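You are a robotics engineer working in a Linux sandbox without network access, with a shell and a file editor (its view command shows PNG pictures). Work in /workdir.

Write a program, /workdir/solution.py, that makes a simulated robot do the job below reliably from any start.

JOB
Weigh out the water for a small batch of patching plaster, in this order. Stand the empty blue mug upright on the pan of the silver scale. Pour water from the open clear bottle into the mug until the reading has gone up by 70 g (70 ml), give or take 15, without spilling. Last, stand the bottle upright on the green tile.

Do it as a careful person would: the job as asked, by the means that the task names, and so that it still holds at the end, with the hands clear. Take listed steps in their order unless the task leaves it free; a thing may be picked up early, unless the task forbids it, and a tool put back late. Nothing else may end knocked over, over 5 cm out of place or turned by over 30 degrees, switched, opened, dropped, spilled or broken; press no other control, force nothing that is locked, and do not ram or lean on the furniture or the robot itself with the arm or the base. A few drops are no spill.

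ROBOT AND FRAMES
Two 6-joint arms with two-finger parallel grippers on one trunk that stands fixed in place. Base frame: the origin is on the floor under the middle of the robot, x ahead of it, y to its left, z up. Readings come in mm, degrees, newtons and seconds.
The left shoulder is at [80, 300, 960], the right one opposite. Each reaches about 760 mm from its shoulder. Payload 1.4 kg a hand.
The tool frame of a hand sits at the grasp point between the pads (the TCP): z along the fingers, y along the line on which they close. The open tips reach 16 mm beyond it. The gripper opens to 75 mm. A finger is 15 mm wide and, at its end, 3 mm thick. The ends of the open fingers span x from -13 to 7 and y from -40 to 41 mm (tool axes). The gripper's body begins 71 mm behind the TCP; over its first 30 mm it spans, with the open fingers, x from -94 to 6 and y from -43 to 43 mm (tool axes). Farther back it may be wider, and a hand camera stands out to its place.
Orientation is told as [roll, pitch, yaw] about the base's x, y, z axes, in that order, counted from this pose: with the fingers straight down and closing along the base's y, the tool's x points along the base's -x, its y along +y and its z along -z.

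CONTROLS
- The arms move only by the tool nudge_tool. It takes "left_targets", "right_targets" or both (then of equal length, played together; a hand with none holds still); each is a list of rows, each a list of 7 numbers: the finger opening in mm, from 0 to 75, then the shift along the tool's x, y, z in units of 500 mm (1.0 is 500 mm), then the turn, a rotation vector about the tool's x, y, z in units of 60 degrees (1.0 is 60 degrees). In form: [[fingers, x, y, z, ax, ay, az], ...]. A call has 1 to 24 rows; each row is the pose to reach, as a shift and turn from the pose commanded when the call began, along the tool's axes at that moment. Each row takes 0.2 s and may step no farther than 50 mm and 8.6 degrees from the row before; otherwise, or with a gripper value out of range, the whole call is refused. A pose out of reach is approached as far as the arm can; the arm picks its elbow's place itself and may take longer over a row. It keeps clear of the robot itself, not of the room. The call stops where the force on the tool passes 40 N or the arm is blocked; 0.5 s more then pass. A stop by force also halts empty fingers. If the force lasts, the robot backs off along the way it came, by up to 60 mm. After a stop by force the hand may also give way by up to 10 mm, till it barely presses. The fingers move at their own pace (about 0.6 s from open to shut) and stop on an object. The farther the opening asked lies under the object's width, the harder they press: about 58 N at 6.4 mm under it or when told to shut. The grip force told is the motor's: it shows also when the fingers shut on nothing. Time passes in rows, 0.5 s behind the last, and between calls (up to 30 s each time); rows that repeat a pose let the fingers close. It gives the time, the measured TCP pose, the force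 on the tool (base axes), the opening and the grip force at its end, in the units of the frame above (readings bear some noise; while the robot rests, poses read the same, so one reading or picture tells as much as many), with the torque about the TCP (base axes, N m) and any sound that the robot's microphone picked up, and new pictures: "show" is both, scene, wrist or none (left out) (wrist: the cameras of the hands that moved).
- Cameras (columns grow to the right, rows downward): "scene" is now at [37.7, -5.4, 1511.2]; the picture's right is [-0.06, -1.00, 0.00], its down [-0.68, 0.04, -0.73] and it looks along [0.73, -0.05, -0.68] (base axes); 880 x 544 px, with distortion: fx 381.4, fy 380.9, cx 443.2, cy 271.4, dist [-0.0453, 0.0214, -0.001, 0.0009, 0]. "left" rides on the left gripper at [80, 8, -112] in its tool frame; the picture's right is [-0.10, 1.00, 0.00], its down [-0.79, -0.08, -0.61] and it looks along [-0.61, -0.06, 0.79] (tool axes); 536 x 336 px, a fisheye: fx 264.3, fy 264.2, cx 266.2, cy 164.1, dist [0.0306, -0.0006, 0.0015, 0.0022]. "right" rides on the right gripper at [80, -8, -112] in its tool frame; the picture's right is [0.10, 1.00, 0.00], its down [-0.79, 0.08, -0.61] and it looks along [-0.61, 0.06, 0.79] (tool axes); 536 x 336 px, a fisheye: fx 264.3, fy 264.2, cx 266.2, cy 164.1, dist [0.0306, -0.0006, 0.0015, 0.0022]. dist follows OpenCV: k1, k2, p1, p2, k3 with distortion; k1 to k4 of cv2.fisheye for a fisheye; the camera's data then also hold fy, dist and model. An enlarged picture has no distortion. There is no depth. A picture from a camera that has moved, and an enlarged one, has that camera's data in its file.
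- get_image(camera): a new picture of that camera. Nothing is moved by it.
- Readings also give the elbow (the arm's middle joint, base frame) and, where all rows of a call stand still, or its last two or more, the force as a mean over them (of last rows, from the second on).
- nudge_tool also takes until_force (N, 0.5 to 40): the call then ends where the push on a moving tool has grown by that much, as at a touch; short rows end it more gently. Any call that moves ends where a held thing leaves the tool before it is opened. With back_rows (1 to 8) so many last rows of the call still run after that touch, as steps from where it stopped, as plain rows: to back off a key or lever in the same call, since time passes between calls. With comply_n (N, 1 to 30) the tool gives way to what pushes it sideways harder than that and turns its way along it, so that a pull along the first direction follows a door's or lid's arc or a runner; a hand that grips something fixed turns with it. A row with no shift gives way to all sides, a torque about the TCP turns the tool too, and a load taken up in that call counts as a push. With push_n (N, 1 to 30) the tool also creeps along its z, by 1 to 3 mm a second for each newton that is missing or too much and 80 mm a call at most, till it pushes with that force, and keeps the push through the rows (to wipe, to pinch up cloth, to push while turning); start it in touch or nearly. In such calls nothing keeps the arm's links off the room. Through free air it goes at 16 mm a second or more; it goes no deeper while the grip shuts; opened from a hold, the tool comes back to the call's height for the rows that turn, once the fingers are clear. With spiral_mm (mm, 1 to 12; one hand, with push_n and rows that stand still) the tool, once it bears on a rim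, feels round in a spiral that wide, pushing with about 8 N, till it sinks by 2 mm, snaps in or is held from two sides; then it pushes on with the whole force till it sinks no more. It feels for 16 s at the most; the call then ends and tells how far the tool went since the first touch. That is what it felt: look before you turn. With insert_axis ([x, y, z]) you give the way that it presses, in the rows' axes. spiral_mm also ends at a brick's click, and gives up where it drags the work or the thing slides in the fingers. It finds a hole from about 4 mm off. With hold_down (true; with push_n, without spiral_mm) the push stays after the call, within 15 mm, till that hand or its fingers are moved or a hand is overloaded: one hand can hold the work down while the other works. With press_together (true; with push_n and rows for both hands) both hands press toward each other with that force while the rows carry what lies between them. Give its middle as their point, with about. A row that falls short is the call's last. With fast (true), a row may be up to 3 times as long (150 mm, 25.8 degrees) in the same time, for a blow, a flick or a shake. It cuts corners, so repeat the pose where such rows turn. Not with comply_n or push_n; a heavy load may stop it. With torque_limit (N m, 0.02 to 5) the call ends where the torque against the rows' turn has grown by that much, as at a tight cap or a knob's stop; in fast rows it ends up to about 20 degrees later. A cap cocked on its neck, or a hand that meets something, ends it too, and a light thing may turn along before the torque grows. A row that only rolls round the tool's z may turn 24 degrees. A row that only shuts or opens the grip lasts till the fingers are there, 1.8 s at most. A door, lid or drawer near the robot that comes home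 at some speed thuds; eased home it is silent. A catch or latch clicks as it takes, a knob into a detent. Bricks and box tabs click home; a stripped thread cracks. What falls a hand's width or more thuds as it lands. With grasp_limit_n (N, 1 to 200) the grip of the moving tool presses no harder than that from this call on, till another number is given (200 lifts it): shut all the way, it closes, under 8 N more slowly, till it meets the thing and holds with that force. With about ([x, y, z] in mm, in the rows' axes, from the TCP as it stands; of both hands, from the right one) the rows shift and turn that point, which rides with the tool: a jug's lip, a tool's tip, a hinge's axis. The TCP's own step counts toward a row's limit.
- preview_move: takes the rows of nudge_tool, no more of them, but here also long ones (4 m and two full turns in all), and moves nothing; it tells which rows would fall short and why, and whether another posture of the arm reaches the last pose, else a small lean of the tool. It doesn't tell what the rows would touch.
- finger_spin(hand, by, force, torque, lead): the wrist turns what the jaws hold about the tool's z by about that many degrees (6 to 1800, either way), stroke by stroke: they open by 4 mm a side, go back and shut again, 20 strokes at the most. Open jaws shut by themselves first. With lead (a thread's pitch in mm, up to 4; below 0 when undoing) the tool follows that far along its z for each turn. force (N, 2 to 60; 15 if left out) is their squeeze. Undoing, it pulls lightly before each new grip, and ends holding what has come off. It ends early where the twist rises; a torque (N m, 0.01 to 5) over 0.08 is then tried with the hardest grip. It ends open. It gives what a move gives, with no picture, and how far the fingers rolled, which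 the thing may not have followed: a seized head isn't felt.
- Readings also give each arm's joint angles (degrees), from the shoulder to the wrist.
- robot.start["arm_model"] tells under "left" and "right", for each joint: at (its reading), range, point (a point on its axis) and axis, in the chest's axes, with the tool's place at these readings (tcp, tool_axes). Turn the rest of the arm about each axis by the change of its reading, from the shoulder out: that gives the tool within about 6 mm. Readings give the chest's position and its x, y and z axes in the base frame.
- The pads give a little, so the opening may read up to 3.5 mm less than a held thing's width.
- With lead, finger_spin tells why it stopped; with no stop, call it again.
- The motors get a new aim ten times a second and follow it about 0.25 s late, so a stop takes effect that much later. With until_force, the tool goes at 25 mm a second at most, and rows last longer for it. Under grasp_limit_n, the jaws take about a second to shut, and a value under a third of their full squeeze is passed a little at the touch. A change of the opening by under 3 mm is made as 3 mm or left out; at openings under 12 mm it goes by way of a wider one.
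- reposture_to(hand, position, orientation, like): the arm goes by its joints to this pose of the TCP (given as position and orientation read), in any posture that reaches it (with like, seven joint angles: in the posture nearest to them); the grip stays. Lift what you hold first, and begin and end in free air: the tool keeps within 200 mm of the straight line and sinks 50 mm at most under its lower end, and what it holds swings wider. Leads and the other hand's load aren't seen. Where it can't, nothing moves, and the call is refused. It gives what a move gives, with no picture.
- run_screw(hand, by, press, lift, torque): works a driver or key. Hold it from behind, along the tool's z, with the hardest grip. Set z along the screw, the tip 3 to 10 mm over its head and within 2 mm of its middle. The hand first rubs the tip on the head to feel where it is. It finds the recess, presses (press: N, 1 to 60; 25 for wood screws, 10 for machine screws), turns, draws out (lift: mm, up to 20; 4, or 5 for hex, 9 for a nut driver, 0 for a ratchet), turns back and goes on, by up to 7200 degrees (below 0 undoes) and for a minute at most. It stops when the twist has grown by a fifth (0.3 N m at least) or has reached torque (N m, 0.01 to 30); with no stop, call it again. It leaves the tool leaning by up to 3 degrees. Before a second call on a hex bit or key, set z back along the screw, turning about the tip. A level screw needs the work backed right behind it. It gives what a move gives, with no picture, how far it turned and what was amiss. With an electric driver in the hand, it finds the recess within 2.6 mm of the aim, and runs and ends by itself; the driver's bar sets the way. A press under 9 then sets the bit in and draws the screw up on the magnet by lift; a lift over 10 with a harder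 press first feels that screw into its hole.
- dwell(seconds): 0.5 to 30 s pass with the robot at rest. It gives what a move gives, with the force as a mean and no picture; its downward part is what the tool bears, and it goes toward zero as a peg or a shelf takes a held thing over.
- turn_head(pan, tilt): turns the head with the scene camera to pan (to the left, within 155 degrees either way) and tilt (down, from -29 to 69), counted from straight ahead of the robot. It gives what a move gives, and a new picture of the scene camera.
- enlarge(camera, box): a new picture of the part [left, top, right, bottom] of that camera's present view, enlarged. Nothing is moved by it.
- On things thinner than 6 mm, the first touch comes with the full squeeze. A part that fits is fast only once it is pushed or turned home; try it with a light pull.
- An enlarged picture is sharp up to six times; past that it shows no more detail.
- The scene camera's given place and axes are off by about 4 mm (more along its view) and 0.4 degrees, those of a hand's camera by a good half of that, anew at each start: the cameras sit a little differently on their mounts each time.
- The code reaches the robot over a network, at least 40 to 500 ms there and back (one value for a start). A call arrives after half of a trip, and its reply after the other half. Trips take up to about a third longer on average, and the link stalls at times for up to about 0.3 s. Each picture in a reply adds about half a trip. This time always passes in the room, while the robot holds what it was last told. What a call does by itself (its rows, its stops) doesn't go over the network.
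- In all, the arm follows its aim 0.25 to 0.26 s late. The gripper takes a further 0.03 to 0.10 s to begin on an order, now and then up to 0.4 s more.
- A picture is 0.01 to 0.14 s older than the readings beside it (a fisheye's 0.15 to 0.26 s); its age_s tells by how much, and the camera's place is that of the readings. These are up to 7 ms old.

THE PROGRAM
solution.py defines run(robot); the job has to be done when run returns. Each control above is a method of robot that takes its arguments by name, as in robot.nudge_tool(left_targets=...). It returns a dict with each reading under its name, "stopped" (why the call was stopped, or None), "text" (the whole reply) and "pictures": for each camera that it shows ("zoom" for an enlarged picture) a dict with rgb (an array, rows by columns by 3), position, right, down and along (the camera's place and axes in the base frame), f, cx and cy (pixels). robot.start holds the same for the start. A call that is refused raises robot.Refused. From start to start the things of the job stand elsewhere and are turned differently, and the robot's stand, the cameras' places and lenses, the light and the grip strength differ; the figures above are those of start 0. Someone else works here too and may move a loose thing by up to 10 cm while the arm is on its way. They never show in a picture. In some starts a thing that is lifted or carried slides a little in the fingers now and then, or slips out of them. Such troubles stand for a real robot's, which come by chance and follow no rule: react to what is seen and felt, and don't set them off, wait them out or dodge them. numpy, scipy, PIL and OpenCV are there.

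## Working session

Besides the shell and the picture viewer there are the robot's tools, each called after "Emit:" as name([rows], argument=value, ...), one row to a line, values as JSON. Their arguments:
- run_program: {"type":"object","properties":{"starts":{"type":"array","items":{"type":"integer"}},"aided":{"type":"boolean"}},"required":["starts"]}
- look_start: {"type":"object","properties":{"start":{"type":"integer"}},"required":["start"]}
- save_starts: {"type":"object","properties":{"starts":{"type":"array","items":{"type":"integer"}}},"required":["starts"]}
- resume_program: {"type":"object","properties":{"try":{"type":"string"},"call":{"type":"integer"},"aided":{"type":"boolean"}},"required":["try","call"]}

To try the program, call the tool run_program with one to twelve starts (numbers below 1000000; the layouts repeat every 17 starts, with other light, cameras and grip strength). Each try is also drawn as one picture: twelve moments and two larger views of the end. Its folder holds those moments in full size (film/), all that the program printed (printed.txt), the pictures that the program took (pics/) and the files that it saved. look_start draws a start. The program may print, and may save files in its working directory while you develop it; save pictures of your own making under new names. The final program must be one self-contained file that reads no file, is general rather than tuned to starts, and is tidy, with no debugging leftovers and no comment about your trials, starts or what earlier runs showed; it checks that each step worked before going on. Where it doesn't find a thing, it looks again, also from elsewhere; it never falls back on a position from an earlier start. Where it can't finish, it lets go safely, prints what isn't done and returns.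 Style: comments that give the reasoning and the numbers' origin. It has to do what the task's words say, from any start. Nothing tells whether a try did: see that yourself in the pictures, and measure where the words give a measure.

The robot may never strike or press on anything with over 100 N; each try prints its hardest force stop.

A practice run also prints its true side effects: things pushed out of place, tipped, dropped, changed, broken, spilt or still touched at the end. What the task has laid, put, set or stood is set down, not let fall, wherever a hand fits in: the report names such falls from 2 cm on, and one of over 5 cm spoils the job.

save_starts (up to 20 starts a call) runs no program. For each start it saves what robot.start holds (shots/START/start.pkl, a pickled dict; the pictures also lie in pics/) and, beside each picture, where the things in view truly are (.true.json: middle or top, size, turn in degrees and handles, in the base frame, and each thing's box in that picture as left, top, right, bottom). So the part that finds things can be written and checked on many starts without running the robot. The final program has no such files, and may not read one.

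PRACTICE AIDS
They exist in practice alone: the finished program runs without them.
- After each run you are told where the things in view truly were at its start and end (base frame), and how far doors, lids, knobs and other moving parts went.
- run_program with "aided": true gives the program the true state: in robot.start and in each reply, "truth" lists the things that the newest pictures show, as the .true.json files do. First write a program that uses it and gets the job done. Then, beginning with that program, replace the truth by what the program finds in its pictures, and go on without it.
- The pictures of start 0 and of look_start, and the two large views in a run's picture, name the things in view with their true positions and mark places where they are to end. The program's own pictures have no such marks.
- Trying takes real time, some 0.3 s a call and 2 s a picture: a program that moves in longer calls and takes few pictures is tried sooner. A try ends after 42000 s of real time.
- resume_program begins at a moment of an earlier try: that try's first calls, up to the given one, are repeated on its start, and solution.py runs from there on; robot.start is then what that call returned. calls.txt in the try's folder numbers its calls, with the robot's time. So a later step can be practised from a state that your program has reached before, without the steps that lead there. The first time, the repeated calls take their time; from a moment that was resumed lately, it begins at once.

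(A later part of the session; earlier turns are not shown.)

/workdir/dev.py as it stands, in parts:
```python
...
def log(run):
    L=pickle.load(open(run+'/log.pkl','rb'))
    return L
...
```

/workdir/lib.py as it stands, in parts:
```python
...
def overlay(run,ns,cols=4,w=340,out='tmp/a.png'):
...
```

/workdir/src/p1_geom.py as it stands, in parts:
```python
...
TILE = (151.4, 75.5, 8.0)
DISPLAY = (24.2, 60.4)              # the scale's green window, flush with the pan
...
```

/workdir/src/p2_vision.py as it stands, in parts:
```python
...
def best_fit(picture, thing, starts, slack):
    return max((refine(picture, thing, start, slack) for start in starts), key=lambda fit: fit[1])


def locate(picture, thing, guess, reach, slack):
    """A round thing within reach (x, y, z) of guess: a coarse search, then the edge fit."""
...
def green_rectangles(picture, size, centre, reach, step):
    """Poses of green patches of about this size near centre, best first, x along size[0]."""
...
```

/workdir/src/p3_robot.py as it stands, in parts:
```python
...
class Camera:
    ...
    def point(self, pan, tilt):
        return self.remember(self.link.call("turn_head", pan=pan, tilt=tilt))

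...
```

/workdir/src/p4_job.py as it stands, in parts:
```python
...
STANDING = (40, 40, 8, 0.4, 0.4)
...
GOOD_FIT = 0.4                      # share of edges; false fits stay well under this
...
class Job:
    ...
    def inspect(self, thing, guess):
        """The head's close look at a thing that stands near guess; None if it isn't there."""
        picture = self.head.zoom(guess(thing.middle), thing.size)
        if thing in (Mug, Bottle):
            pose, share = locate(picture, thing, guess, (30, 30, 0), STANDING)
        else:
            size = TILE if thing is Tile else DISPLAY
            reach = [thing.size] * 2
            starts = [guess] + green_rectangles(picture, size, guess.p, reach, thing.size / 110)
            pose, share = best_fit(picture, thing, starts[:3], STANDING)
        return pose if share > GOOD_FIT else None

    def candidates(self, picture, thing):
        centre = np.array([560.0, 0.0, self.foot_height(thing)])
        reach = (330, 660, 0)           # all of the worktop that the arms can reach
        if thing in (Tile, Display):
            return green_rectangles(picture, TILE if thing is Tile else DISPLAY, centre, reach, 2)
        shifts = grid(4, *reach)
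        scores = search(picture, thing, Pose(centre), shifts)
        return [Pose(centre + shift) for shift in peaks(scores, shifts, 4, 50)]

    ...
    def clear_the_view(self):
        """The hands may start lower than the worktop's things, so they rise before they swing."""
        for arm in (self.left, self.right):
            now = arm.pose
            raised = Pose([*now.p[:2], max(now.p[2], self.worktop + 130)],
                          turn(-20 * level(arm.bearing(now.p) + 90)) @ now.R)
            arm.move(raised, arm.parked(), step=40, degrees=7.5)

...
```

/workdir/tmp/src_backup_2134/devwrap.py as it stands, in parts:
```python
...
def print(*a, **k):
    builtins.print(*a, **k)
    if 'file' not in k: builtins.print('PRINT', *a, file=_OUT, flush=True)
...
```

```bash
cd /workdir && cat src/devwrap.py lib.py summ.py t_find.py; cat build.sh; ls
```

```text
# ---- dev only
import pickle, traceback
np.set_printoptions(precision=1, suppress=True, linewidth=200)
_LOG = []; _TRUTH = {}; _OUT = open('dev.txt', 'w')
def say(*a): print(*a, file=_OUT, flush=True)
class Spy:
    def __init__(s, robot):
        s.robot = robot; s.start = robot.start; s.Refused = robot.Refused; s.t = 0
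        for t in robot.start.get('truth', []): _TRUTH[t['name']] = t
    def __getattr__(s, name):
        def f(**k):
            r = getattr(s.robot, name)(**k)
            for t in r.get('truth', []): _TRUTH[t['name']] = t
            who = '/'.join(x.name for x in traceback.extract_stack()[:-1] if x.filename.endswith('solution.py') and x.name not in ('call', 'run', '<module>', 'command', 'follow'))
            s.t = r.get('time_s', s.t)
            _LOG.append(dict(n=len(_LOG) + 1, name=name, tag=who, t=s.t, read={a: b for a, b in r.items() if a != 'pictures'}, truth=dict(_TRUTH),
                 pics={c: {a: (b if a != 'rgb' else cv2.imencode('.png', b)[1]) for a, b in p.items()} for c, p in (r.get('pictures') or {}).items()}))
            if name == 'nudge_tool':
                h = 'left' if 'left_targets' in k else 'right'
                say(len(_LOG), 't', s.t, who, h[0], len(k[h + '_targets']), np.array(r[h + '_position']), 'F', np.array(r[h + '_contact_force']), 'w', r[h + '_width'], r[h + '_grip_force'], 'q', np.round(r[h + '_joint angles'])[3:])
            odd = [l for l in r['text'].split('\n') if 'reach' in l or 'sound' in l or 'heard' in l]
            if r.get('stopped') or odd: say('  !!', len(_LOG), r.get('stopped'), odd)
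            return r
        return f
def true_pose(thing):
    t = _TRUTH.get({'Mug': 'mug', 'Bottle': 'water bottle', 'DentedBottle': 'water bottle', 'Tile': 'wall tile', 'Display': 'tint scale pan'}[thing.__name__])
    if not t: return None
    if thing is Mug: return np.array(t['centre']) - 19 * level(t['yaw']), 47.5, t['tilt']
    if issubclass(thing, Bottle): return np.array(t['centre']), 96, t['tilt']
    if thing is Tile: return np.array(t['centre']), -4, 0
    return np.array(t['top']) - [104, 0, 0], 0, 0
_locate, _refine, _depth = locate, refine, [0]
def _note(picture, thing, fit):
    tp = true_pose(thing)
    _LOG[-1].setdefault('fits', []).append((thing.__name__, fit[0].p, fit[0].R, fit[1]))
    say('   ', len(_LOG), _LOG[-1]['tag'].split('/', 1)[-1], thing.__name__, fit[0].p, 'axis', fit[0].axis[:2] * 57.3, 'tilt %.1f q %.2f' % (fit[0].tilt, fit[1]), *(('err', fit[0](tp[1] * UP) - tp[0], 'truetilt', tp[2]) if tp else ()))
def locate(picture, thing, *a, **k):
    _depth[0] += 1
    try: fit = _locate(picture, thing, *a, **k)
    finally: _depth[0] -= 1
    _note(picture, thing, fit); return fit
def refine(picture, thing, *a, **k):
    fit = _refine(picture, thing, *a, **k)
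    if not _depth[0]: _note(picture, thing, fit)
    return fit
_grams_in = grams_in
def grams_in(picture, display):
    g = _grams_in(picture, display); _LOG[-1]['grams'] = g
    say('   ', len(_LOG), 'GRAMS', g, 'tilt', _TRUTH.get('water bottle', {}).get('tilt'))
    return g
import builtins
def print(*a, **k):
    builtins.print(*a, **k)
    if 'file' not in k: builtins.print('PRINT', *a, file=_OUT, flush=True)
_run = run
def run(robot):
    try: _run(Spy(robot))
    finally: pickle.dump(_LOG, open('log.pkl', 'wb'))
import numpy as np,glob
exec(''.join(open(f).read() for f in sorted(glob.glob('/workdir/src/p[1-4]*.py'))))
from dev import *
ONE=np.ones(3,np.float32)
np.set_printoptions(precision=1, suppress=True, linewidth=200)
def pose_in(l,side):
    r=l['read'];R=Rotation.from_euler('xyz',r[side+'_orientation'],degrees=True).as_matrix()@np.diag([-1,1,-1]);return Pose(r[side+'_position'],R)
class FakeRobot:
    def __init__(s,n):
        import pickle
        s.start=pickle.load(open(f'/workdir/shots/{n}/start.pkl','rb'))
def display_of(L):
    l=[l for l in L if any(f[0]=='Display' for f in l.get('fits',[]))][-1]
    f=max((f for f in l['fits'] if f[0]=='Display'),key=lambda f:f[3]);return Pose(f[1],f[2])
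def hand_at(L,n,side):
    for l in L[:n][::-1]:
        if side+'_orientation' in l['read']: return pose_in(l,side)
def overlay(run,ns,cols=4,w=340,out='tmp/a.png'):
    L=log(run) if isinstance(run,str) else run;ims=[];lab=[]
    for n in ns:
        l=L[n-1];p=Picture(pic_of(l),ONE)
        if l.get('fits'):
            f=max(l['fits'],key=lambda f:f[3]);ims.append(draw(p,globals()[f[0]],Pose(f[1],f[2]),k=1));lab.append('%d q%.2f'%(n,f[3]))
        else: ims.append(p.data['rgb']);lab.append(n)
    sheet(ims,cols,w,out,lab)
import sys,re
from lib import *
def true_mug(T): return np.array(T['mug']['centre'])-19*level(T['mug']['yaw'])
def summ(run):
    L=log(run);T=L[-1]['truth'];txt=open(run+'/dev.txt').read()
    print('==',run,'t',L[-1]['t'],'calls',len(L),[l[6:] for l in txt.split('\n') if l.startswith('PRINT')])
    print('  stops',[l[:150] for l in txt.split('\n') if l.startswith('  !!')][:6])
    g=[(l['n'],l['grams'],l['truth'].get('water bottle',{}).get('tilt'),l['t']) for l in L if 'grams' in l and 'watch' in l['tag']]
    if g:
        e=g[0][1];k=[i for i,x in enumerate(g) if x[1]!=e]
        if k: print('  pour',' '.join('%s@%s'%(None if x[1] is None else x[1]-e,x[2]) for x in g[max(k[0]-1,0):]),'dt %.1f'%(g[-1][3]-g[-2][3]))
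    lips=[]
    for l in L:
        if 'watch' in l['tag'] and l['truth'] and l['truth']['water bottle']['tilt']>86:
            m=true_mug(l['truth']);b=l['truth']['water bottle'];c=turn(-UP*azimuth_of(m-[0,-300,0]))@(np.array(b['centre'])-m);t=np.radians(b['tilt'])
            lips.append(c+[0,96*np.sin(t)+13*np.cos(t),96*np.cos(t)-13*np.sin(t)-47.5])
    if lips: print('  lip',np.mean(lips,0),'range',np.ptp(lips,axis=0))
    print('  weigh',[l['grams'] for l in L if 'grams' in l and 'weigh' in l['tag']])
    if T:
        t=T['wall tile'];o=turn(-UP*t['yaw'])@(np.array(T['water bottle']['centre'])-t['centre'])
        print('  mug-pan',(true_mug(T)-T['tint scale pan']['top'])[:2],'bottle-tile',o)
if __name__=='__main__':
    for r in sys.argv[1:]: summ(r)
from lib import *
import pickle,os,json,collections
ns=sorted(int(d) for d in os.listdir('shots'))
class J: worktop=WORKTOP; foot_height=Job.foot_height
R=collections.defaultdict(list); V=collections.defaultdict(list)
for n in ns:
    st=pickle.load(open(f'shots/{n}/start.pkl','rb')); d=st['pictures']['scene']
    T=json.load(open(f'shots/{n}/pics/000_scene.true.json')); T={t['name']:t for t in (T if isinstance(T,list) else T['things'])}
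    tr={}
    if 'mug' in T: tr[Mug]=np.array(T['mug']['centre'])-19*level(T['mug']['yaw'])
    if 'water bottle' in T: tr[Bottle]=np.array(T['water bottle']['centre'])
    if 'wall tile' in T: tr[Tile]=np.array(T['wall tile']['centre'])
    if 'tint scale pan' in T: tr[Display]=np.array(T['tint scale pan']['top'])-[104,0,0]
    for wb in (0,1):
        p=Picture(d,white_balance(d['rgb']) if wb else ONE)
        for th,c in tr.items():
            C=Job.candidates(J(),p,th); k=[i for i,x in enumerate(C) if norm(flat(x.p-c))<25]
            R[th.name,wb].append((n,k[0] if k else -1,len(C)))
            if th in (Tile,Display) and k:
                v=top_view(p,p.green()[0],C[k[0]],*(np.array(TILE[:2] if th is Tile else DISPLAY)/2-5),2); V[th.name,wb].append(np.nanpercentile(v,60))
for k,v in R.items(): print(k,len(v),'rank',collections.Counter(x[1] for x in v),'missed',[x[0] for x in v if x[1]<0 or x[1]>3])
np.set_printoptions(precision=2)
for k,v in V.items(): print(k,np.percentile(v,[0,10,50,90,100]))
#!/bin/bash
cd /workdir; cat src/p[1-4]*.py ${1:-src/p5_run.py} src/devwrap.py > solution.py; python -m py_compile solution.py
__pycache__
build.sh
calib.py
dev.py
kin_test.py
lib.py
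mont.py
pics
runs
shots
solution.py
src
start0
summ.py
t_bot.py
t_find.py
t_first.py
t_hold.py
t_look.py
t_move.py
t_mug.py
t_reach.py
t_wb.py
t_wb2.py
tab.py
tags.py
tmp
```

```bash
cd /workdir && rm -f tmp/a.png && python -c "
from lib import *
L=log('runs/014_start157')
print([(l['n'],l['name']) for l in L[:8]])
overlay(L,[3,4,29,30],cols=2,w=640)
"
```

```text
[(1, 'nudge_tool'), (2, 'nudge_tool'), (3, 'turn_head'), (4, 'enlarge'), (5, 'enlarge'), (6, 'turn_head'), (7, 'enlarge'), (8, 'nudge_tool')]
```

View /workdir/tmp/a.png

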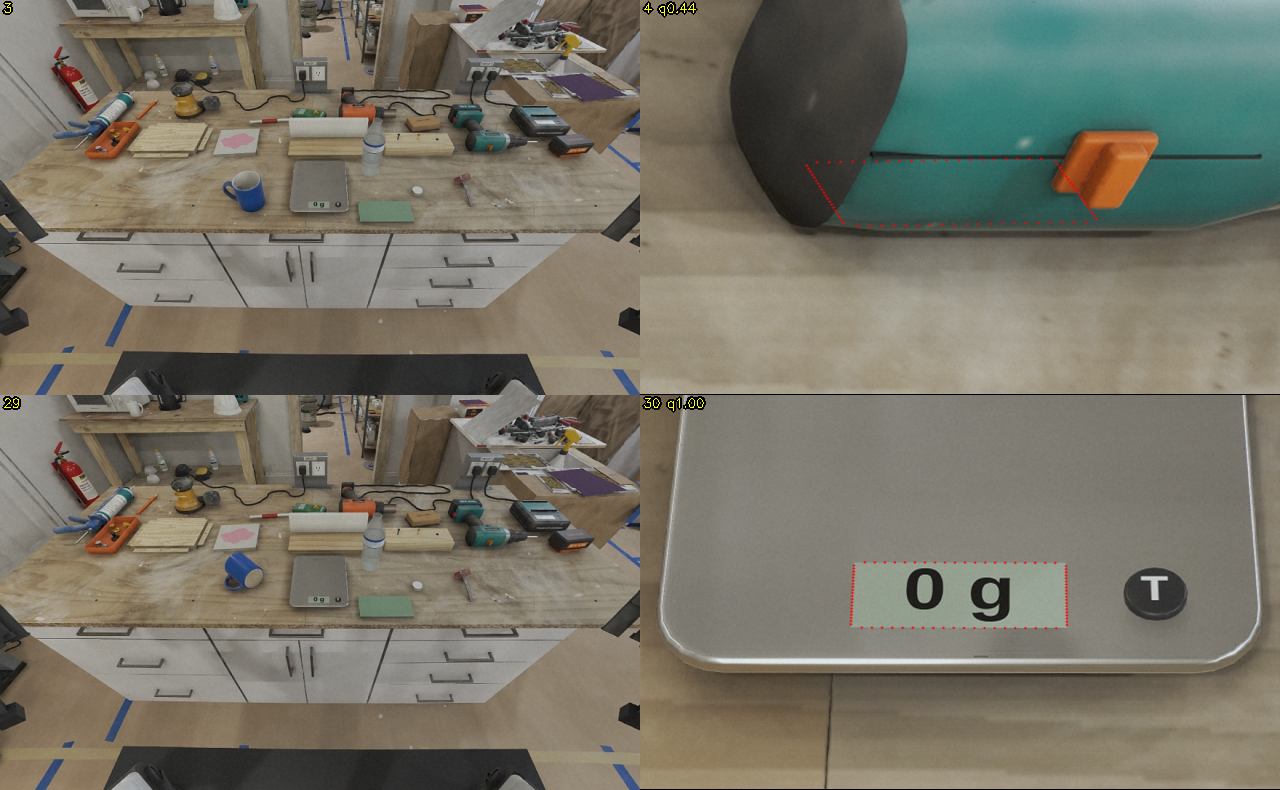

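```bash
cd /workdir && cat > t_q.py <<'E'
import re,glob,collections,numpy as np
D=collections.defaultdict(list)
for f in sorted(glob.glob('runs/01[3-9]_*/dev.txt')+glob.glob('runs/009_*/dev.txt')+glob.glob('runs/02*/dev.txt')):
    best={}
    for l in open(f):
        m=re.match(r'\s+(\d+) (\S*inspect\S*) (\w+) \[.*q ([\d.]+) err \[([^\]]*)\]',l)
        if m:
            e=np.array(m[5].split(),float);k=(m[1],m[3])
            if k not in best or float(m[4])>best[k][0]: best[k]=(float(m[4]),np.hypot(*e[:2]),m[2])
    for (n,t),(q,e,tag) in best.items(): D[t,e<20,'keep' in tag].append((q,f.split('/')[1],n))
for k in sorted(D):
    v=sorted(D[k]);print(k,len(v),v[:5] if k[1] else v[-5:])
E
python t_q.py
```

```text
('Bottle', np.False_, False) 10 [(0.0, '014_start128', '59'), (0.0, '014_start147', '55'), (0.1, '014_start104', '63'), (0.16, '009_start15', '56'), (0.18, '009_start10', '61')]
('Bottle', np.True_, False) 63 [(0.59, '009_start10', '234'), (0.61, '009_start8', '219'), (0.62, '009_start10', '62'), (0.66, '009_start14', '229'), (0.69, '009_start12', '232')]
('Display', np.False_, False) 2 [(0.4, '014_start157', '28'), (0.44, '014_start157', '4')]
('Display', np.False_, True) 1 [(0.41, '014_start157', '22')]
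('Display', np.True_, False) 109 [(0.97, '009_start10', '53'), (0.99, '009_start12', '46'), (0.99, '009_start9', '37'), (0.99, '009_start9', '86'), (1.0, '009_start10', '228')]
('Display', np.True_, True) 82 [(0.84, '009_start9', '22'), (0.86, '009_start13', '34'), (0.96, '009_start15', '29'), (0.96, '009_start9', '66'), (0.97, '009_start10', '38')]
('Mug', np.False_, False) 252 [(0.24, '014_start157', '80'), (0.25, '014_start157', '102'), (0.25, '014_start157', '33'), (0.25, '014_start157', '58'), (0.27, '014_start157', '217')]
('Mug', np.True_, False) 100 [(0.17, '014_start157', '134'), (0.17, '014_start157', '199'), (0.23, '014_start157', '256'), (0.57, '009_start8', '7'), (0.77, '014_start120', '7')]
('Mug', np.True_, True) 27 [(0.76, '009_start10', '83'), (0.78, '014_start120', '70'), (0.79, '009_start12', '75'), (0.79, '013_start133', '75'), (0.8, '013_start122', '82')]
('Tile', np.True_, False) 63 [(0.74, '009_start13', '233'), (0.75, '009_start9', '279'), (0.76, '013_start111', '324'), (0.76, '014_start128', '236'), (0.78, '013_start145', '210')]
('Tile', np.True_, True) 50 [(0.91, '014_start120', '185'), (0.96, '014_start114', '208'), (0.99, '013_start150', '219'), (1.0, '009_start10', '211'), (1.0, '009_start10', '214')]
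```

```bash
cd /workdir && python - <<'E'
import re
p=open('src/p2_vision.py').read() if False else None
s=open('src/p2_vision.py').read()
print(s[:200])
print([ (f, 'spin              a fit' in open('src/'+f).read()) for f in ('p1_geom.py','p2_vision.py')])
E
cat > src/exp_survey.py <<'E'


def run(robot):
    job = Job(robot)
    job.clear_the_view()
    picture = job.head.point(0, 48)
    for thing in (Display, Tile, Mug, Bottle):
        for guess in job.candidates(picture, thing)[:4]:
            job.inspect(thing, guess)
E
./build.sh src/exp_survey.py; echo built
```

```text
# ---------------------------------------------------------------- pictures

def white_balance(rgb):
    """Gains that undo a camera's colour cast.

    The brightest sixth of a view of the room, shor
[('p1_geom.py', False), ('p2_vision.py', True)]
built
```

```bash
cd /workdir && rm src/exp_survey.py && python - <<'E'
s=open('src/p4_job.py').read()
old=s[s.index("        if thing in (Mug, Bottle):\n            pose, share = locate(picture, thing, guess, (30"):s.index("    def candidates")]
new='''        if thing in (Mug, Bottle):
            pose, share = locate(picture, thing, guess, (30, 30, 0), STANDING)
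            return pose if share > GOOD_FIT else None
        size = TILE if thing is Tile else DISPLAY
        reach = [thing.size] * 2
        starts = [guess] + green_rectangles(picture, size, guess.p, reach, thing.size / 110)
        pose, share = best_fit(picture, thing, starts[:3], STANDING)
        return pose if share > 0.6 else None        # any green band matches two sides of four

'''
s=s.replace(old,new)
open('src/p4_job.py','w').write(s)
E
./build.sh; grep -n "GOOD_FIT" src/p4_job.py
```

```text
12:GOOD_FIT = 0.4                      # share of edges; false fits stay well under this
94:            return pose if share > GOOD_FIT else None
134:        enough = GOOD_FIT if first else 0.7 * GOOD_FIT      # close up, the hand shades the thing
195:        if share > GOOD_FIT:
```

Emit:
run_program(starts=[157], aided=true)

```text
start 157: the program ran to its end; ended at 241 s after 270 calls; force stops 0; side effects: none; picture: runs/015_start157/film.png
truly, at the start (base frame, mm): mug middle [556.0, 229.0, 942.0], turned 87.0 degrees; tint scale pan top [638.0, 14.0, 913.0], turned -90.0 degrees; water bottle middle [699.0, -151.0, 991.0], turned 20.0 degrees; wall tile middle [520.0, -176.0, 899.0], turned -90.0 degrees; water bottle cap middle [600.0, -286.0, 901.0], turned -90.0 degrees; small mixing paddle middle [597.0, -436.0, 908.0], turned -90.0 degrees; tint scale tare button middle [534.0, -41.0, 914.0], slid to -0.0 (shut 0.0, open 2.0); tint scale middle [620.0, 14.0, 904.0], turned -90.0 degrees; right worktop cabinet top drawer middle [744.0, -520.0, 774.0], slid to 0.0 (shut 0.0, open 439.0); middle worktop cabinet drawer middle [744.0, 85.0, 774.0], slid to 0.0 (shut 0.0, open 439.0); proud brass screw middle [820.0,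 -330.0, 948.0], slid to 0.0 (shut 0.0, open 21.0)
truly, at the end (base frame, mm): mug middle [645.0, 27.0, 960.0], turned 75.0 degrees; tint scale pan top [638.0, 14.0, 913.0], turned -90.0 degrees; water bottle middle [520.0, -172.0, 999.0], turned 29.0 degrees; wall tile middle [520.0, -176.0, 899.0], turned -90.0 degrees; small mixing paddle middle [597.0, -436.0, 908.0], turned -90.0 degrees
truly, parts that move: tint scale tare button slides from 0 (shut) to 2 (open) mm: -0 at the start, -0 to -0 on the way, -0 at the end; right worktop cabinet top drawer slides from 0 (shut) to 439 (open) mm: 0 at the start, 0 to 0 on the way, 0 at the end; middle worktop cabinet drawer slides from 0 (shut) to 439 (open) mm: 0 at the start, 0 to 0 on the way, 0 at the end; proud brass screw slides from 0 (shut) to 21 (open) mm: 0 at the start, 0 to 0 on the way, 0 at the end; moisture meter switch slides from 0 (shut) to 14 (open) mm: 0 at the start, 0 to 0 on the way, 0 at the end; proud black screw slides from 0 (shut) to 21 (open) mm: 0 at the start, 0 to 0 on the way, 0 at the end; cordless drill direction switch slides from 0 (shut) to 14 (open) mm: 0 at the start, 0 to 0 on the way, 0 at the end; sunk screw slides from 0 (shut) to 21 (open) mm: 18.9 at the start, 18.9 to 18.9 on the way, 18.9 at the end
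Looking afresh, because the bottle has slid in the fingers.
Done: 71 g of water.
```

```bash
cd /workdir && python summ.py runs/015_start157; sed -n 1,75p runs/015_start157/dev.txt | cut -c1-175
```

```text
== runs/015_start157 t 240.4 calls 270 ['Looking afresh, because the bottle has slid in the fingers.', 'Done: 71 g of water.']
  stops []
  pour 0@91 7@91 13@93 25@94 35@94 42@94 47@94 51@95 56@95 61@95 66@95 69@96 73@95 dt 1.4
  lip [  3.9 -14.7  56.5] range [1.3 2.9 7. ]
  weigh [300, 300, 300, 300, 372, 371, 371, 371]
  mug-pan [ 2.1 -5.4] bottle-tile [ -4.   0. 100.]
1 t 4.5 clear_the_view/move l 19 [ 271.5  511.9 1118.6] F [3.3 1.2 5.2] w 74.9 0.0 q [108.  45.  90.   0.]
2 t 8.9 clear_the_view/move r 19 [ 270.8 -510.8 1118.6] F [ 0.6  2.7 -1.2] w 74.9 0.1 q [108.  45.  91.   0.]
    4 mug_is_on_pan/find/spot/<genexpr>/inspect/zoom Display [535.1   9.3 914.7] axis [0. 0.] tilt 0.0 q 1.00 err [ 1.1 -4.7  1.7] truetilt 0
    4 mug_is_on_pan/find/spot/<genexpr>/inspect/zoom Display [535.1   9.3 914.7] axis [0. 0.] tilt 0.0 q 1.00 err [ 1.1 -4.7  1.7] truetilt 0
    4 mug_is_on_pan/find/spot/<genexpr>/inspect/zoom Display [494.9  -1.3 913. ] axis [0. 0.] tilt 0.0 q 0.00 err [-39.1 -15.3   0. ] truetilt 0
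    5 mug_is_on_pan/find/inspect/zoom Mug [639.1   8.9 914.6] axis [0. 0.] tilt 0.0 q 0.00 err [  84.1 -201.2   20.1] truetilt 0
    7 mug_is_on_pan/find/spot/<genexpr>/inspect/zoom Mug [557.1 207.  897. ] axis [0.2 0.3] tilt 0.4 q 0.85 err [ 2.3 -2.7  2.5] truetilt 0
8 t 17.1 next_step/pick_mug/move l 18 [ 444.8  229.3 1027. ] F [0.8 0.6 2.3] w 54.1 0.0 q [126.   9.  89.  -0.]
    9 pick_mug/look/zoom Mug [551.3 204.2 874.4] axis [4.5 2.6] tilt 5.2 q 0.89 err [  0.1  -3.6 -20.3] truetilt 0
10 t 19.9 next_step/pick_mug/approach/settle/move l 9 [ 525.8  182.4 1003.9] F [-5.3  1.5 -0.5] w 54.1 0.0 q [117.  -7.  92.   4.]
11 t 20.8 next_step/pick_mug/approach/settle/move l 1 [ 528.4  178.  1008.9] F [-5.   2.1 -1.4] w 54.1 0.1 q [117.  -8.  92.   5.]
    12 pick_mug/approach/look/zoom Mug [552.1 205.3 877.6] axis [5.  2.6] tilt 5.7 q 0.94 err [  1.3  -2.6 -17.2] truetilt 0
13 t 22.0 next_step/pick_mug/approach/settle/move l 1 [ 532.5  178.2 1016.7] F [-5.5  2.5 -2.6] w 54.1 0.1 q [115.  -6.  92.   5.]
14 t 22.8 next_step/pick_mug/approach/settle/move l 1 [ 530.1  179.  1013.3] F [-3.9  1.1 -1.7] w 54.1 0.0 q [115.  -5.  92.   5.]
    15 pick_mug/approach/look/zoom Mug [551.9 206.8 877.6] axis [4.9 2.4] tilt 5.5 q 0.94 err [  1.   -1.2 -17.2] truetilt 0
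16 t 24.9 next_step/pick_mug/approach/settle/move l 5 [551.8 174.4 976.5] F [ 1.  -1.   3.7] w 54.1 0.0 q [116. -13.  92.   5.]
17 t 25.7 next_step/pick_mug/approach/settle/move l 1 [551.8 173.7 971.2] F [ 0.5 -1.1  2.6] w 54.1 0.1 q [116. -15.  92.   5.]
    18 pick_mug/approach/look/zoom Mug [555.2 208.4 879.3] axis [4.  2.4] tilt 4.7 q 0.90 err [  3.5   0.3 -15.3] truetilt 0
19 t 27.0 next_step/pick_mug/approach/settle/move l 1 [552.2 174.8 971.2] F [ 2.5 -1.4  3.1] w 54.1 0.0 q [116. -15.  92.   4.]
20 t 27.8 next_step/pick_mug/approach/settle/move l 1 [552.6 175.7 970.9] F [ 0.8 -1.1  1.1] w 54.1 0.0 q [117. -16.  92.   4.]
21 t 28.7 next_step/pick_mug/approach/settle/move l 1 [552.8 176.2 971. ] F [-1.2  0.6 -0.7] w 54.1 0.0 q [117. -16.  92.   4.]
    22 pick_mug/approach/look/zoom Mug [555.6 209.4 879.5] axis [4.1 2.3] tilt 4.7 q 0.90 err [  3.9   1.3 -15.2] truetilt 0
23 t 31.1 next_step/pick_mug/lift/fingers l 5 [553.9 177.1 973.6] F [ 0.1 -0.6  1.5] w 8.6 50.0 q [117. -17.  92.   4.]
24 t 32.8 next_step/pick_mug/lift/bear l 5 [555.9 176.7 975.8] F [-0.8  0.  -0.9] w 8.0 49.7 q [118. -19.  92.   4.]
25 t 34.2 next_step/pick_mug/lift/move l 4 [555.6 176.5 988.1] F [-0.8 -0.2 -5.1] w 8.0 50.0 q [115. -13.  92.   4.]
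    26 pick_mug/lift/insist_on_hold/check_hold/zoom Mug [559.2 204.9 894.7] axis [1.4 3.1] tilt 3.5 q 0.87 err [  4.    0.4 -13.9] truetilt 3
    27 place_mug/place/pan/keep_track/inspect/zoom Display [535.4   9.3 914.5] axis [0. 0.] tilt 0.0 q 1.00 err [ 1.4 -4.7  1.5] truetilt 0
    27 place_mug/place/pan/keep_track/inspect/zoom Display [535.5   9.3 914.4] axis [0. 0.] tilt 0.0 q 1.00 err [ 1.5 -4.7  1.4] truetilt 0
    27 place_mug/place/pan/keep_track/inspect/zoom Display [493.6  -1.2 914.7] axis [0. 0.] tilt 0.0 q 0.00 err [-40.4 -15.2   1.7] truetilt 0
    28 place_mug/place/check_hold/zoom Mug [559.3 204.9 894.7] axis [1.4 3.1] tilt 3.4 q 0.91 err [  4.2   0.4 -13.9] truetilt 3
29 t 39.1 next_step/place_mug/place/move l 17 [ 633.2  -15.3 1027.9] F [-14.2   6.4  -7.2] w 7.7 49.8 q [56. 15. 92.  3.]
    30 place_mug/place/pan/keep_track/inspect/zoom Display [535.3   9.3 914.7] axis [0. 0.] tilt 0.0 q 1.00 err [ 1.3 -4.7  1.7] truetilt 0
    30 place_mug/place/pan/keep_track/inspect/zoom Display [535.3   9.3 914.6] axis [-0.  0.] tilt 0.0 q 1.00 err [ 1.3 -4.7  1.6] truetilt 0
    30 place_mug/place/pan/keep_track/inspect/zoom Display [494.7  -1.3 914.5] axis [0. 0.] tilt 0.0 q 0.00 err [-39.3 -15.3   1.5] truetilt 0
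    31 place_mug/place/check_hold/zoom Mug [642.9  13.1 935.3] axis [2.8 1.3] tilt 3.1 q 0.93 err [  4.2   2.8 -13.3] truetilt 2
32 t 40.9 next_step/place_mug/place/settle/move l 2 [ 631.6  -16.8 1013.6] F [-9.5  5.2 -4.9] w 7.7 50.2 q [57. 14. 91.  3.]
33 t 41.7 next_step/place_mug/place/settle/move l 1 [ 629.3  -16.8 1006.5] F [ 2.4 -1.9 -0.8] w 7.7 49.7 q [59. 14. 91.  3.]
    34 place_mug/place/check_hold/zoom Mug [636.7  12.1 913.6] axis [4.8 0.8] tilt 4.9 q 0.89 err [  3.7   2.4 -12.1] truetilt 1
35 t 43.0 next_step/place_mug/place/set_down l 2 [ 629.1  -16.9 1004. ] F [ 5.2 -3.1  0.9] w 7.7 49.8 q [59. 13. 91.  3.]
36 t 44.1 next_step/place_mug/place/set_down l 2 [628.9 -16.7 998.6] F [ 1.7 -0.7 -0.6] w 7.7 50.2 q [60. 12. 91.  3.]
37 t 45.1 next_step/place_mug/place/set_down l 2 [629.4 -16.9 997.2] F [ 0.9  0.9 -1. ] w 7.7 50.1 q [61. 11. 91.  3.]
38 t 46.1 next_step/place_mug/place/set_down l 2 [629.2 -17.2 994. ] F [ 1.5  0.  -0.5] w 7.7 49.7 q [62. 10. 91.  3.]
39 t 47.2 next_step/place_mug/place/set_down l 2 [631.1 -18.1 994.1] F [ 4.1 -2.5  1. ] w 7.7 50.0 q [63.  8. 91.  3.]
40 t 48.3 next_step/place_mug/place/set_down l 2 [632.  -18.7 993.9] F [ 2.3 -1.5  1.8] w 7.7 49.9 q [63.  8. 91.  3.]
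41 t 49.7 next_step/place_mug/place/set_down/bear l 4 [630.9 -18.5 993.4] F [ 6.8 -3.5  1.6] w 7.7 50.1 q [63.  8. 91.  3.]
42 t 51.6 next_step/place_mug/place/set_down/fingers l 5 [628.8 -17.8 991.8] F [ 3.  -1.1  0.7] w 39.7 0.1 q [63. 10. 91.  3.]
43 t 53.5 next_step/place_mug/place/withdraw/move l 6 [ 628.2  -17.2 1038.4] F [-11.    6.2  -5.9] w 39.7 0.1 q [50. 22. 91.  3.]
44 t 59.1 next_step/place_mug/place/withdraw/move l 24 [ 322.5  419.9 1118.1] F [ 1.3 -1.8  0.1] w 39.7 0.1 q [112.  43.  97.   7.]
45 t 60.9 next_step/place_mug/place/withdraw/move l 6 [ 271.9  511.7 1121.6] F [ 0.2 -0.3  0. ] w 39.7 0.1 q [108.  45.  90.   0.]
    46 mug_is_on_pan/find/inspect/zoom Display [535.6   9.3 914.1] axis [0.1 0.1] tilt 0.1 q 1.00 err [ 1.6 -4.7  1.1] truetilt 0
    46 mug_is_on_pan/find/inspect/zoom Display [535.7   9.3 914.1] axis [0. 0.] tilt 0.0 q 1.00 err [ 1.7 -4.7  1.1] truetilt 0
    46 mug_is_on_pan/find/inspect/zoom Display [493.5  -0.9 914.7] axis [0. 0.] tilt 0.0 q 0.00 err [-40.5 -14.9   1.7] truetilt 0
    47 mug_is_on_pan/find/inspect/zoom Mug [644.8   3.9 913.3] axis [0.2 0.2] tilt 0.3 q 0.84 err [ 4.9 -4.6  0.8] truetilt 0
    48 GRAMS 300 tilt 0
    50 GRAMS 300 tilt 0
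    52 find/spot/<genexpr>/inspect/zoom Tile [ 518.2 -181.4  906. ] axis [0.  0.2] tilt 0.2 q 1.00 err [-1.8 -5.4  3. ] truetilt 0
    52 find/spot/<genexpr>/inspect/zoom Tile [ 518.2 -181.4  905.9] axis [0.  0.2] tilt 0.2 q 1.00 err [-1.8 -5.5  2.9] truetilt 0
    53 find/inspect/zoom Bottle [ 518.2 -181.4  906. ] axis [0. 0.] tilt 0.0 q 0.00 err [-180.8  -30.4   11. ] truetilt 0
    55 find/spot/<genexpr>/inspect/zoom Bottle [ 698.  -157.2  899.5] axis [-0.   0.2] tilt 0.2 q 0.89 err [-1.1 -5.9  4.5] truetilt 0
56 t 72.2 next_step/pick_bottle/move r 22 [ 557.6 -192.4 1031.3] F [ 1.  -0.2  2.7] w 74.9 0.1 q [112. -11.  90.  -0.]
    57 pick_bottle/look/zoom Bottle [ 706.1 -152.1  877.8] axis [ 2.6 -0.2] tilt 2.6 q 0.95 err [ 11.5  -1.4 -17.3] truetilt 0
58 t 75.3 next_step/pick_bottle/approach/settle/move r 10 [ 643.2 -167.3  972.4] F [-8.  -3.3 -0.9] w 74.9 0.1 q [ 92. -11.  90.   0.]
59 t 76.2 next_step/pick_bottle/approach/settle/move r 1 [ 644.8 -166.5  976.4] F [-9.1 -2.  -1.4] w 74.9 0.1 q [91. -9. 90.  1.]
    60 pick_bottle/approach/look/zoom Bottle [ 706.3 -148.1  881.4] axis [ 2.6 -0.1] tilt 2.6 q 0.92 err [ 11.6   2.7 -13.7] truetilt 0
61 t 77.5 next_step/pick_bottle/approach/settle/move r 1 [ 646.1 -164.2  980.2] F [-4.9 -0.5 -0.6] w 74.9 0.0 q [90. -8. 90.  1.]
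    62 pick_bottle/approach/look/zoom Bottle [ 707.2 -147.7  882. ] axis [ 2.1 -0. ] tilt 2.1 q 0.95 err [ 11.7   3.3 -13.1] truetilt 0
63 t 79.3 next_step/pick_bottle/approach/settle/move r 4 [ 678.5 -154.4  972.9] F [-7.3 -2.6 -0.3] w 74.9 0.0 q [79. -5. 90.  1.]
    64 pick_bottle/approach/look/zoom Bottle [ 707.4 -146.3  884.6] axis [ 1.9 -0.1] tilt 1.9 q 0.89 err [ 11.6   4.5 -10.4] truetilt 0
65 t 80.6 next_step/pick_bottle/approach/settle/move r 1 [ 680.  -153.2  976.3] F [ 1.3 -0.1  0.3] w 74.9 0.0 q [78. -5. 90.  1.]
    66 pick_bottle/approach/look/zoom Bottle [ 707.  -146.   884.5] axis [ 1.8 -0.2] tilt 1.8 q 0.86 err [ 11.1   4.7 -10.6] truetilt 0
67 t 82.3 next_step/pick_bottle/approach/settle/move r 3 [ 712.1 -144.4  975.3] F [-12.5  -3.9  -1.3] w 74.9 0.1 q [65. -1. 91.  1.]
    68 pick_bottle/approach/look/zoom Bottle [ 707.1 -144.3  885.7] axis [ 1.8 -0.3] tilt 1.8 q 0.65 err [11.1  6.2 -9.4] truetilt 0
69 t 85.1 next_step/pick_bottle/lift/fingers r 5 [ 712.5 -144.7  975.8] F [-3.1 -1.2 -0.7] w 58.6 15.8 q [65. -1. 90.  1.]
70 t 86.6 next_step/pick_bottle/lift/bear r 4 [ 716.9 -143.4  979.1] F [-1.5 -0.5  0.2] w 58.2 17.6 q [65. -3. 90.  1.]
71 t 88.7 next_step/pick_bottle/lift/move r 4 [ 719.9 -143.3 1001.5] F [-3.1 -1.1 -2.1] w 58.2 19.1 q [60.  2. 90.  1.]
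```

View /workdir/runs/015_start157/film.png

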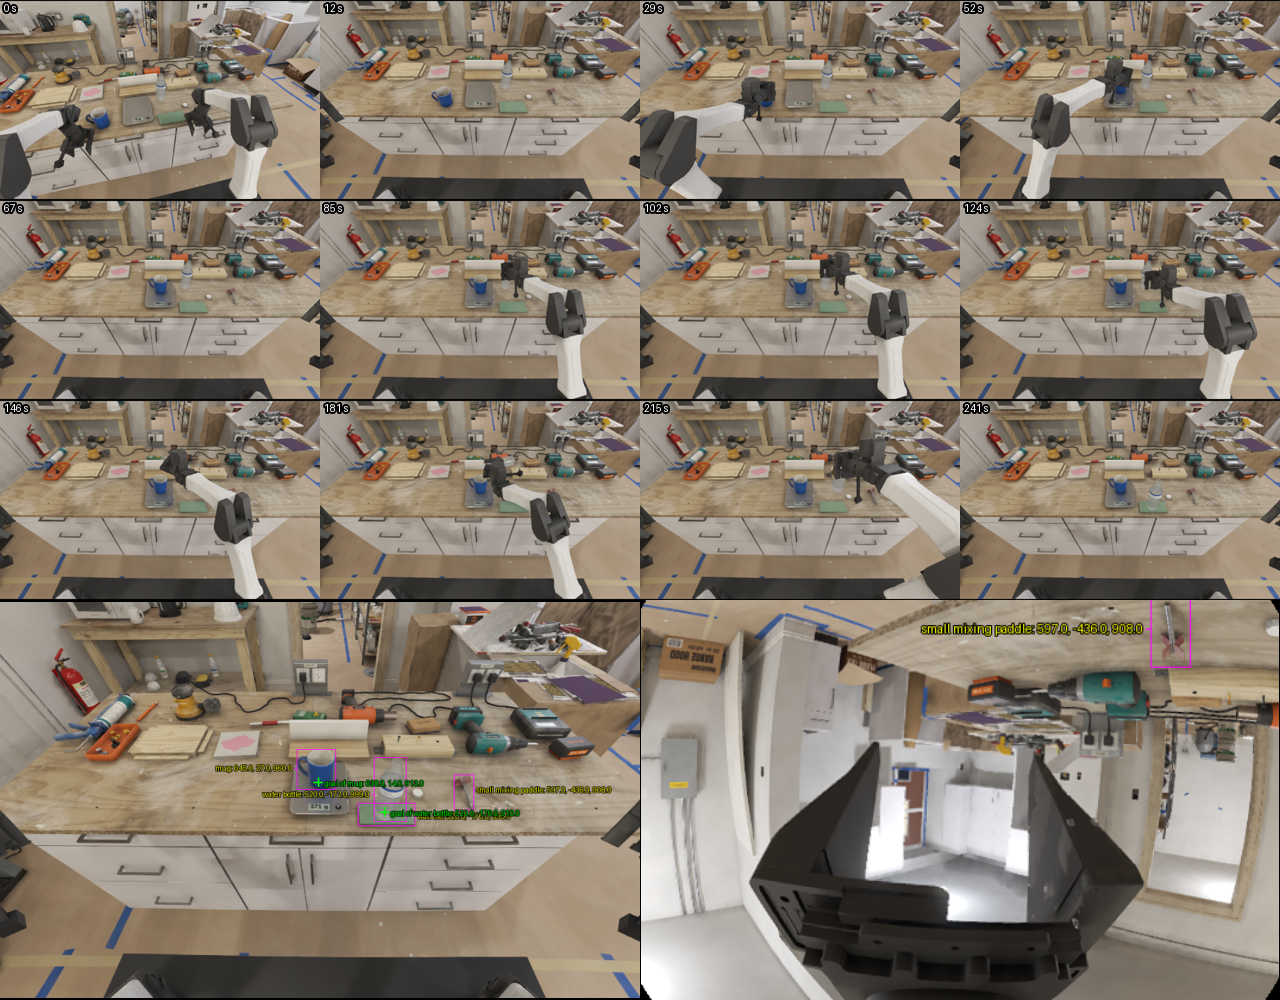

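```bash
cd /workdir && sed -n 76,112p runs/015_start157/dev.txt | cut -c1-175
```

```text
    72 pick_bottle/lift/insist_on_hold/check_hold/zoom DentedBottle [ 716.6 -145.1  911.1] axis [0.1 0.6] tilt 0.6 q 0.18 err [ 9.9  5.9 14.1] truetilt 1
    73 pick_bottle/lift/insist_on_hold/check_hold/wide DentedBottle [ 718.8 -143.8  889.2] axis [ 0.3 -0.2] tilt 0.3 q 0.81 err [12.2  6.  -7.8] truetilt 1
PRINT Looking afresh, because the bottle has slid in the fingers.
    74 stand_by/place/check_hold/zoom DentedBottle [ 715.8 -144.5  888.5] axis [1.2 0.1] tilt 1.2 q 0.88 err [10.7  5.7 -8.5] truetilt 1
75 t 90.6 next_step/stand_by/place/settle/move r 2 [ 714.1 -143.6 1001.6] F [ 5.9  1.7 -2.4] w 58.2 18.9 q [59.  5. 90.  1.]
76 t 91.6 next_step/stand_by/place/settle/move r 2 [ 712.6 -143.7 1013.2] F [-2.9 -0.5 -3.7] w 58.2 19.1 q [59.  6. 90.  1.]
77 t 92.5 next_step/stand_by/place/settle/move r 1 [ 712.  -142.5 1017.1] F [12.8  3.6 -0.7] w 58.2 19.5 q [59.  6. 89.  1.]
    78 stand_by/place/check_hold/zoom DentedBottle [ 707.2 -144.   906. ] axis [ 1.8 -0.5] tilt 1.9 q 0.86 err [12.2  3.2 -7.1] truetilt 1
79 t 93.7 next_step/stand_by/place/set_down r 2 [ 711.5 -143.7 1017.4] F [12.9  3.2  1. ] w 58.2 19.9 q [60.  5. 89.  1.]
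80 t 94.8 next_step/stand_by/place/set_down r 2 [ 711.  -143.7 1012.6] F [ 8.5  1.6 -0.3] w 58.2 19.4 q [61.  4. 89.  1.]
81 t 95.8 next_step/stand_by/place/set_down r 2 [ 711.2 -144.  1010.1] F [ 5.6  1.5 -0.9] w 58.2 19.7 q [62.  3. 89.  1.]
82 t 97.0 next_step/stand_by/place/set_down r 2 [ 710.6 -144.6 1004.2] F [-1.6 -0.6 -3. ] w 58.2 19.8 q [63.  2. 89.  1.]
83 t 98.1 next_step/stand_by/place/set_down r 2 [ 710.9 -143.7 1004.1] F [ 4.5  0.5 -1. ] w 58.2 19.9 q [63.  2. 89.  1.]
84 t 99.1 next_step/stand_by/place/set_down r 2 [ 711.2 -144.3 1002.8] F [8.3 3.  1. ] w 58.2 19.7 q [64.  1. 89.  1.]
85 t 100.4 next_step/stand_by/place/set_down/bear r 3 [ 709.7 -143.3  999.8] F [ 0.6  0.1 -2.7] w 58.2 19.5 q [64.  1. 89.  1.]
86 t 102.2 next_step/stand_by/place/set_down/fingers r 5 [ 709.9 -143.7 1000.7] F [ 0.   0.4 -3.2] w 74.9 0.0 q [64.  1. 89.  1.]
87 t 104.3 next_step/stand_by/place/withdraw/move r 7 [ 656.8 -156.5 1032.3] F [7.6 2.3 1.6] w 74.9 0.0 q [81. -2. 89.  1.]
88 t 109.7 next_step/stand_by/place/withdraw/move r 24 [ 276.2 -502.  1123.5] F [-0.4  2.6 -3.2] w 74.9 0.1 q [108.  45.  90.   1.]
89 t 110.5 next_step/stand_by/place/withdraw/move r 1 [ 269.4 -510.5 1124.6] F [-0.4  2.6 -3.5] w 74.9 0.0 q [107.  46.  89.   0.]
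    90 mug_is_on_pan/find/inspect/zoom Display [535.8   9.3 914. ] axis [0.  0.1] tilt 0.1 q 1.00 err [ 1.8 -4.7  1. ] truetilt 0
    90 mug_is_on_pan/find/inspect/zoom Display [535.8   9.3 913.9] axis [-0.  0.] tilt 0.0 q 1.00 err [ 1.8 -4.7  0.9] truetilt 0
    90 mug_is_on_pan/find/inspect/zoom Display [494.6  -1.2 914.1] axis [0. 0.] tilt 0.0 q 0.00 err [-39.4 -15.2   1.1] truetilt 0
    91 mug_is_on_pan/find/inspect/zoom Mug [644.8   3.9 913.3] axis [0.2 0.2] tilt 0.3 q 0.85 err [ 4.9 -4.6  0.8] truetilt 0
    92 GRAMS 300 tilt 0
    94 GRAMS 300 tilt 0
    95 find/inspect/zoom Tile [ 518.5 -181.5  905.7] axis [-0.   0.3] tilt 0.4 q 1.00 err [-1.5 -5.5  2.7] truetilt 0
    95 find/inspect/zoom Tile [ 518.3 -181.4  905.9] axis [-0.1  0.2] tilt 0.2 q 1.00 err [-1.7 -5.4  2.9] truetilt 0
    96 find/inspect/zoom Bottle [ 518.5 -181.5  905.7] axis [0. 0.] tilt 0.0 q 0.00 err [-176.5  -32.5   10.7] truetilt 0
    98 find/spot/<genexpr>/inspect/zoom Bottle [ 692.1 -154.8  901.5] axis [-0.1  0.2] tilt 0.2 q 0.89 err [-3.1 -5.5  6.5] truetilt 0
99 t 120.5 next_step/pick_bottle/move r 22 [ 550.  -191.  1033.3] F [1.6 0.7 3.2] w 74.9 0.1 q [113.  -9.  90.   0.]
    100 pick_bottle/look/zoom Bottle [ 702.7 -150.4  877.8] axis [ 2.5 -0.2] tilt 2.5 q 0.98 err [ 12.   -1.7 -17.3] truetilt 0
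101 t 123.5 next_step/pick_bottle/approach/settle/move r 10 [ 640.  -166.4  972.6] F [-5.9 -1.1 -0.4] w 74.9 0.0 q [ 93. -11.  89.   0.]
102 t 124.4 next_step/pick_bottle/approach/settle/move r 1 [ 641.6 -165.1  976.8] F [-5.8 -1.5 -1.3] w 74.9 0.0 q [ 92. -10.  89.   0.]
    103 pick_bottle/approach/look/zoom Bottle [ 703.9 -147.1  881.7] axis [2.2 0. ] tilt 2.2 q 0.92 err [ 12.6   1.9 -13.4] truetilt 0
104 t 125.7 next_step/pick_bottle/approach/settle/move r 1 [ 642.1 -163.3  977.9] F [-6.  -2.2  0.4] w 74.9 0.1 q [ 92. -10.  90.   0.]
    105 pick_bottle/approach/look/zoom Bottle [ 702.8 -146.2  881.6] axis [ 2.3 -0.1] tilt 2.3 q 0.92 err [ 11.6   2.7 -13.5] truetilt 0
106 t 127.6 next_step/pick_bottle/approach/settle/move r 4 [ 676.2 -154.   974.5] F [-10.6  -2.6  -0.9] w 74.9 0.0 q [80. -7. 90.  0.]
```

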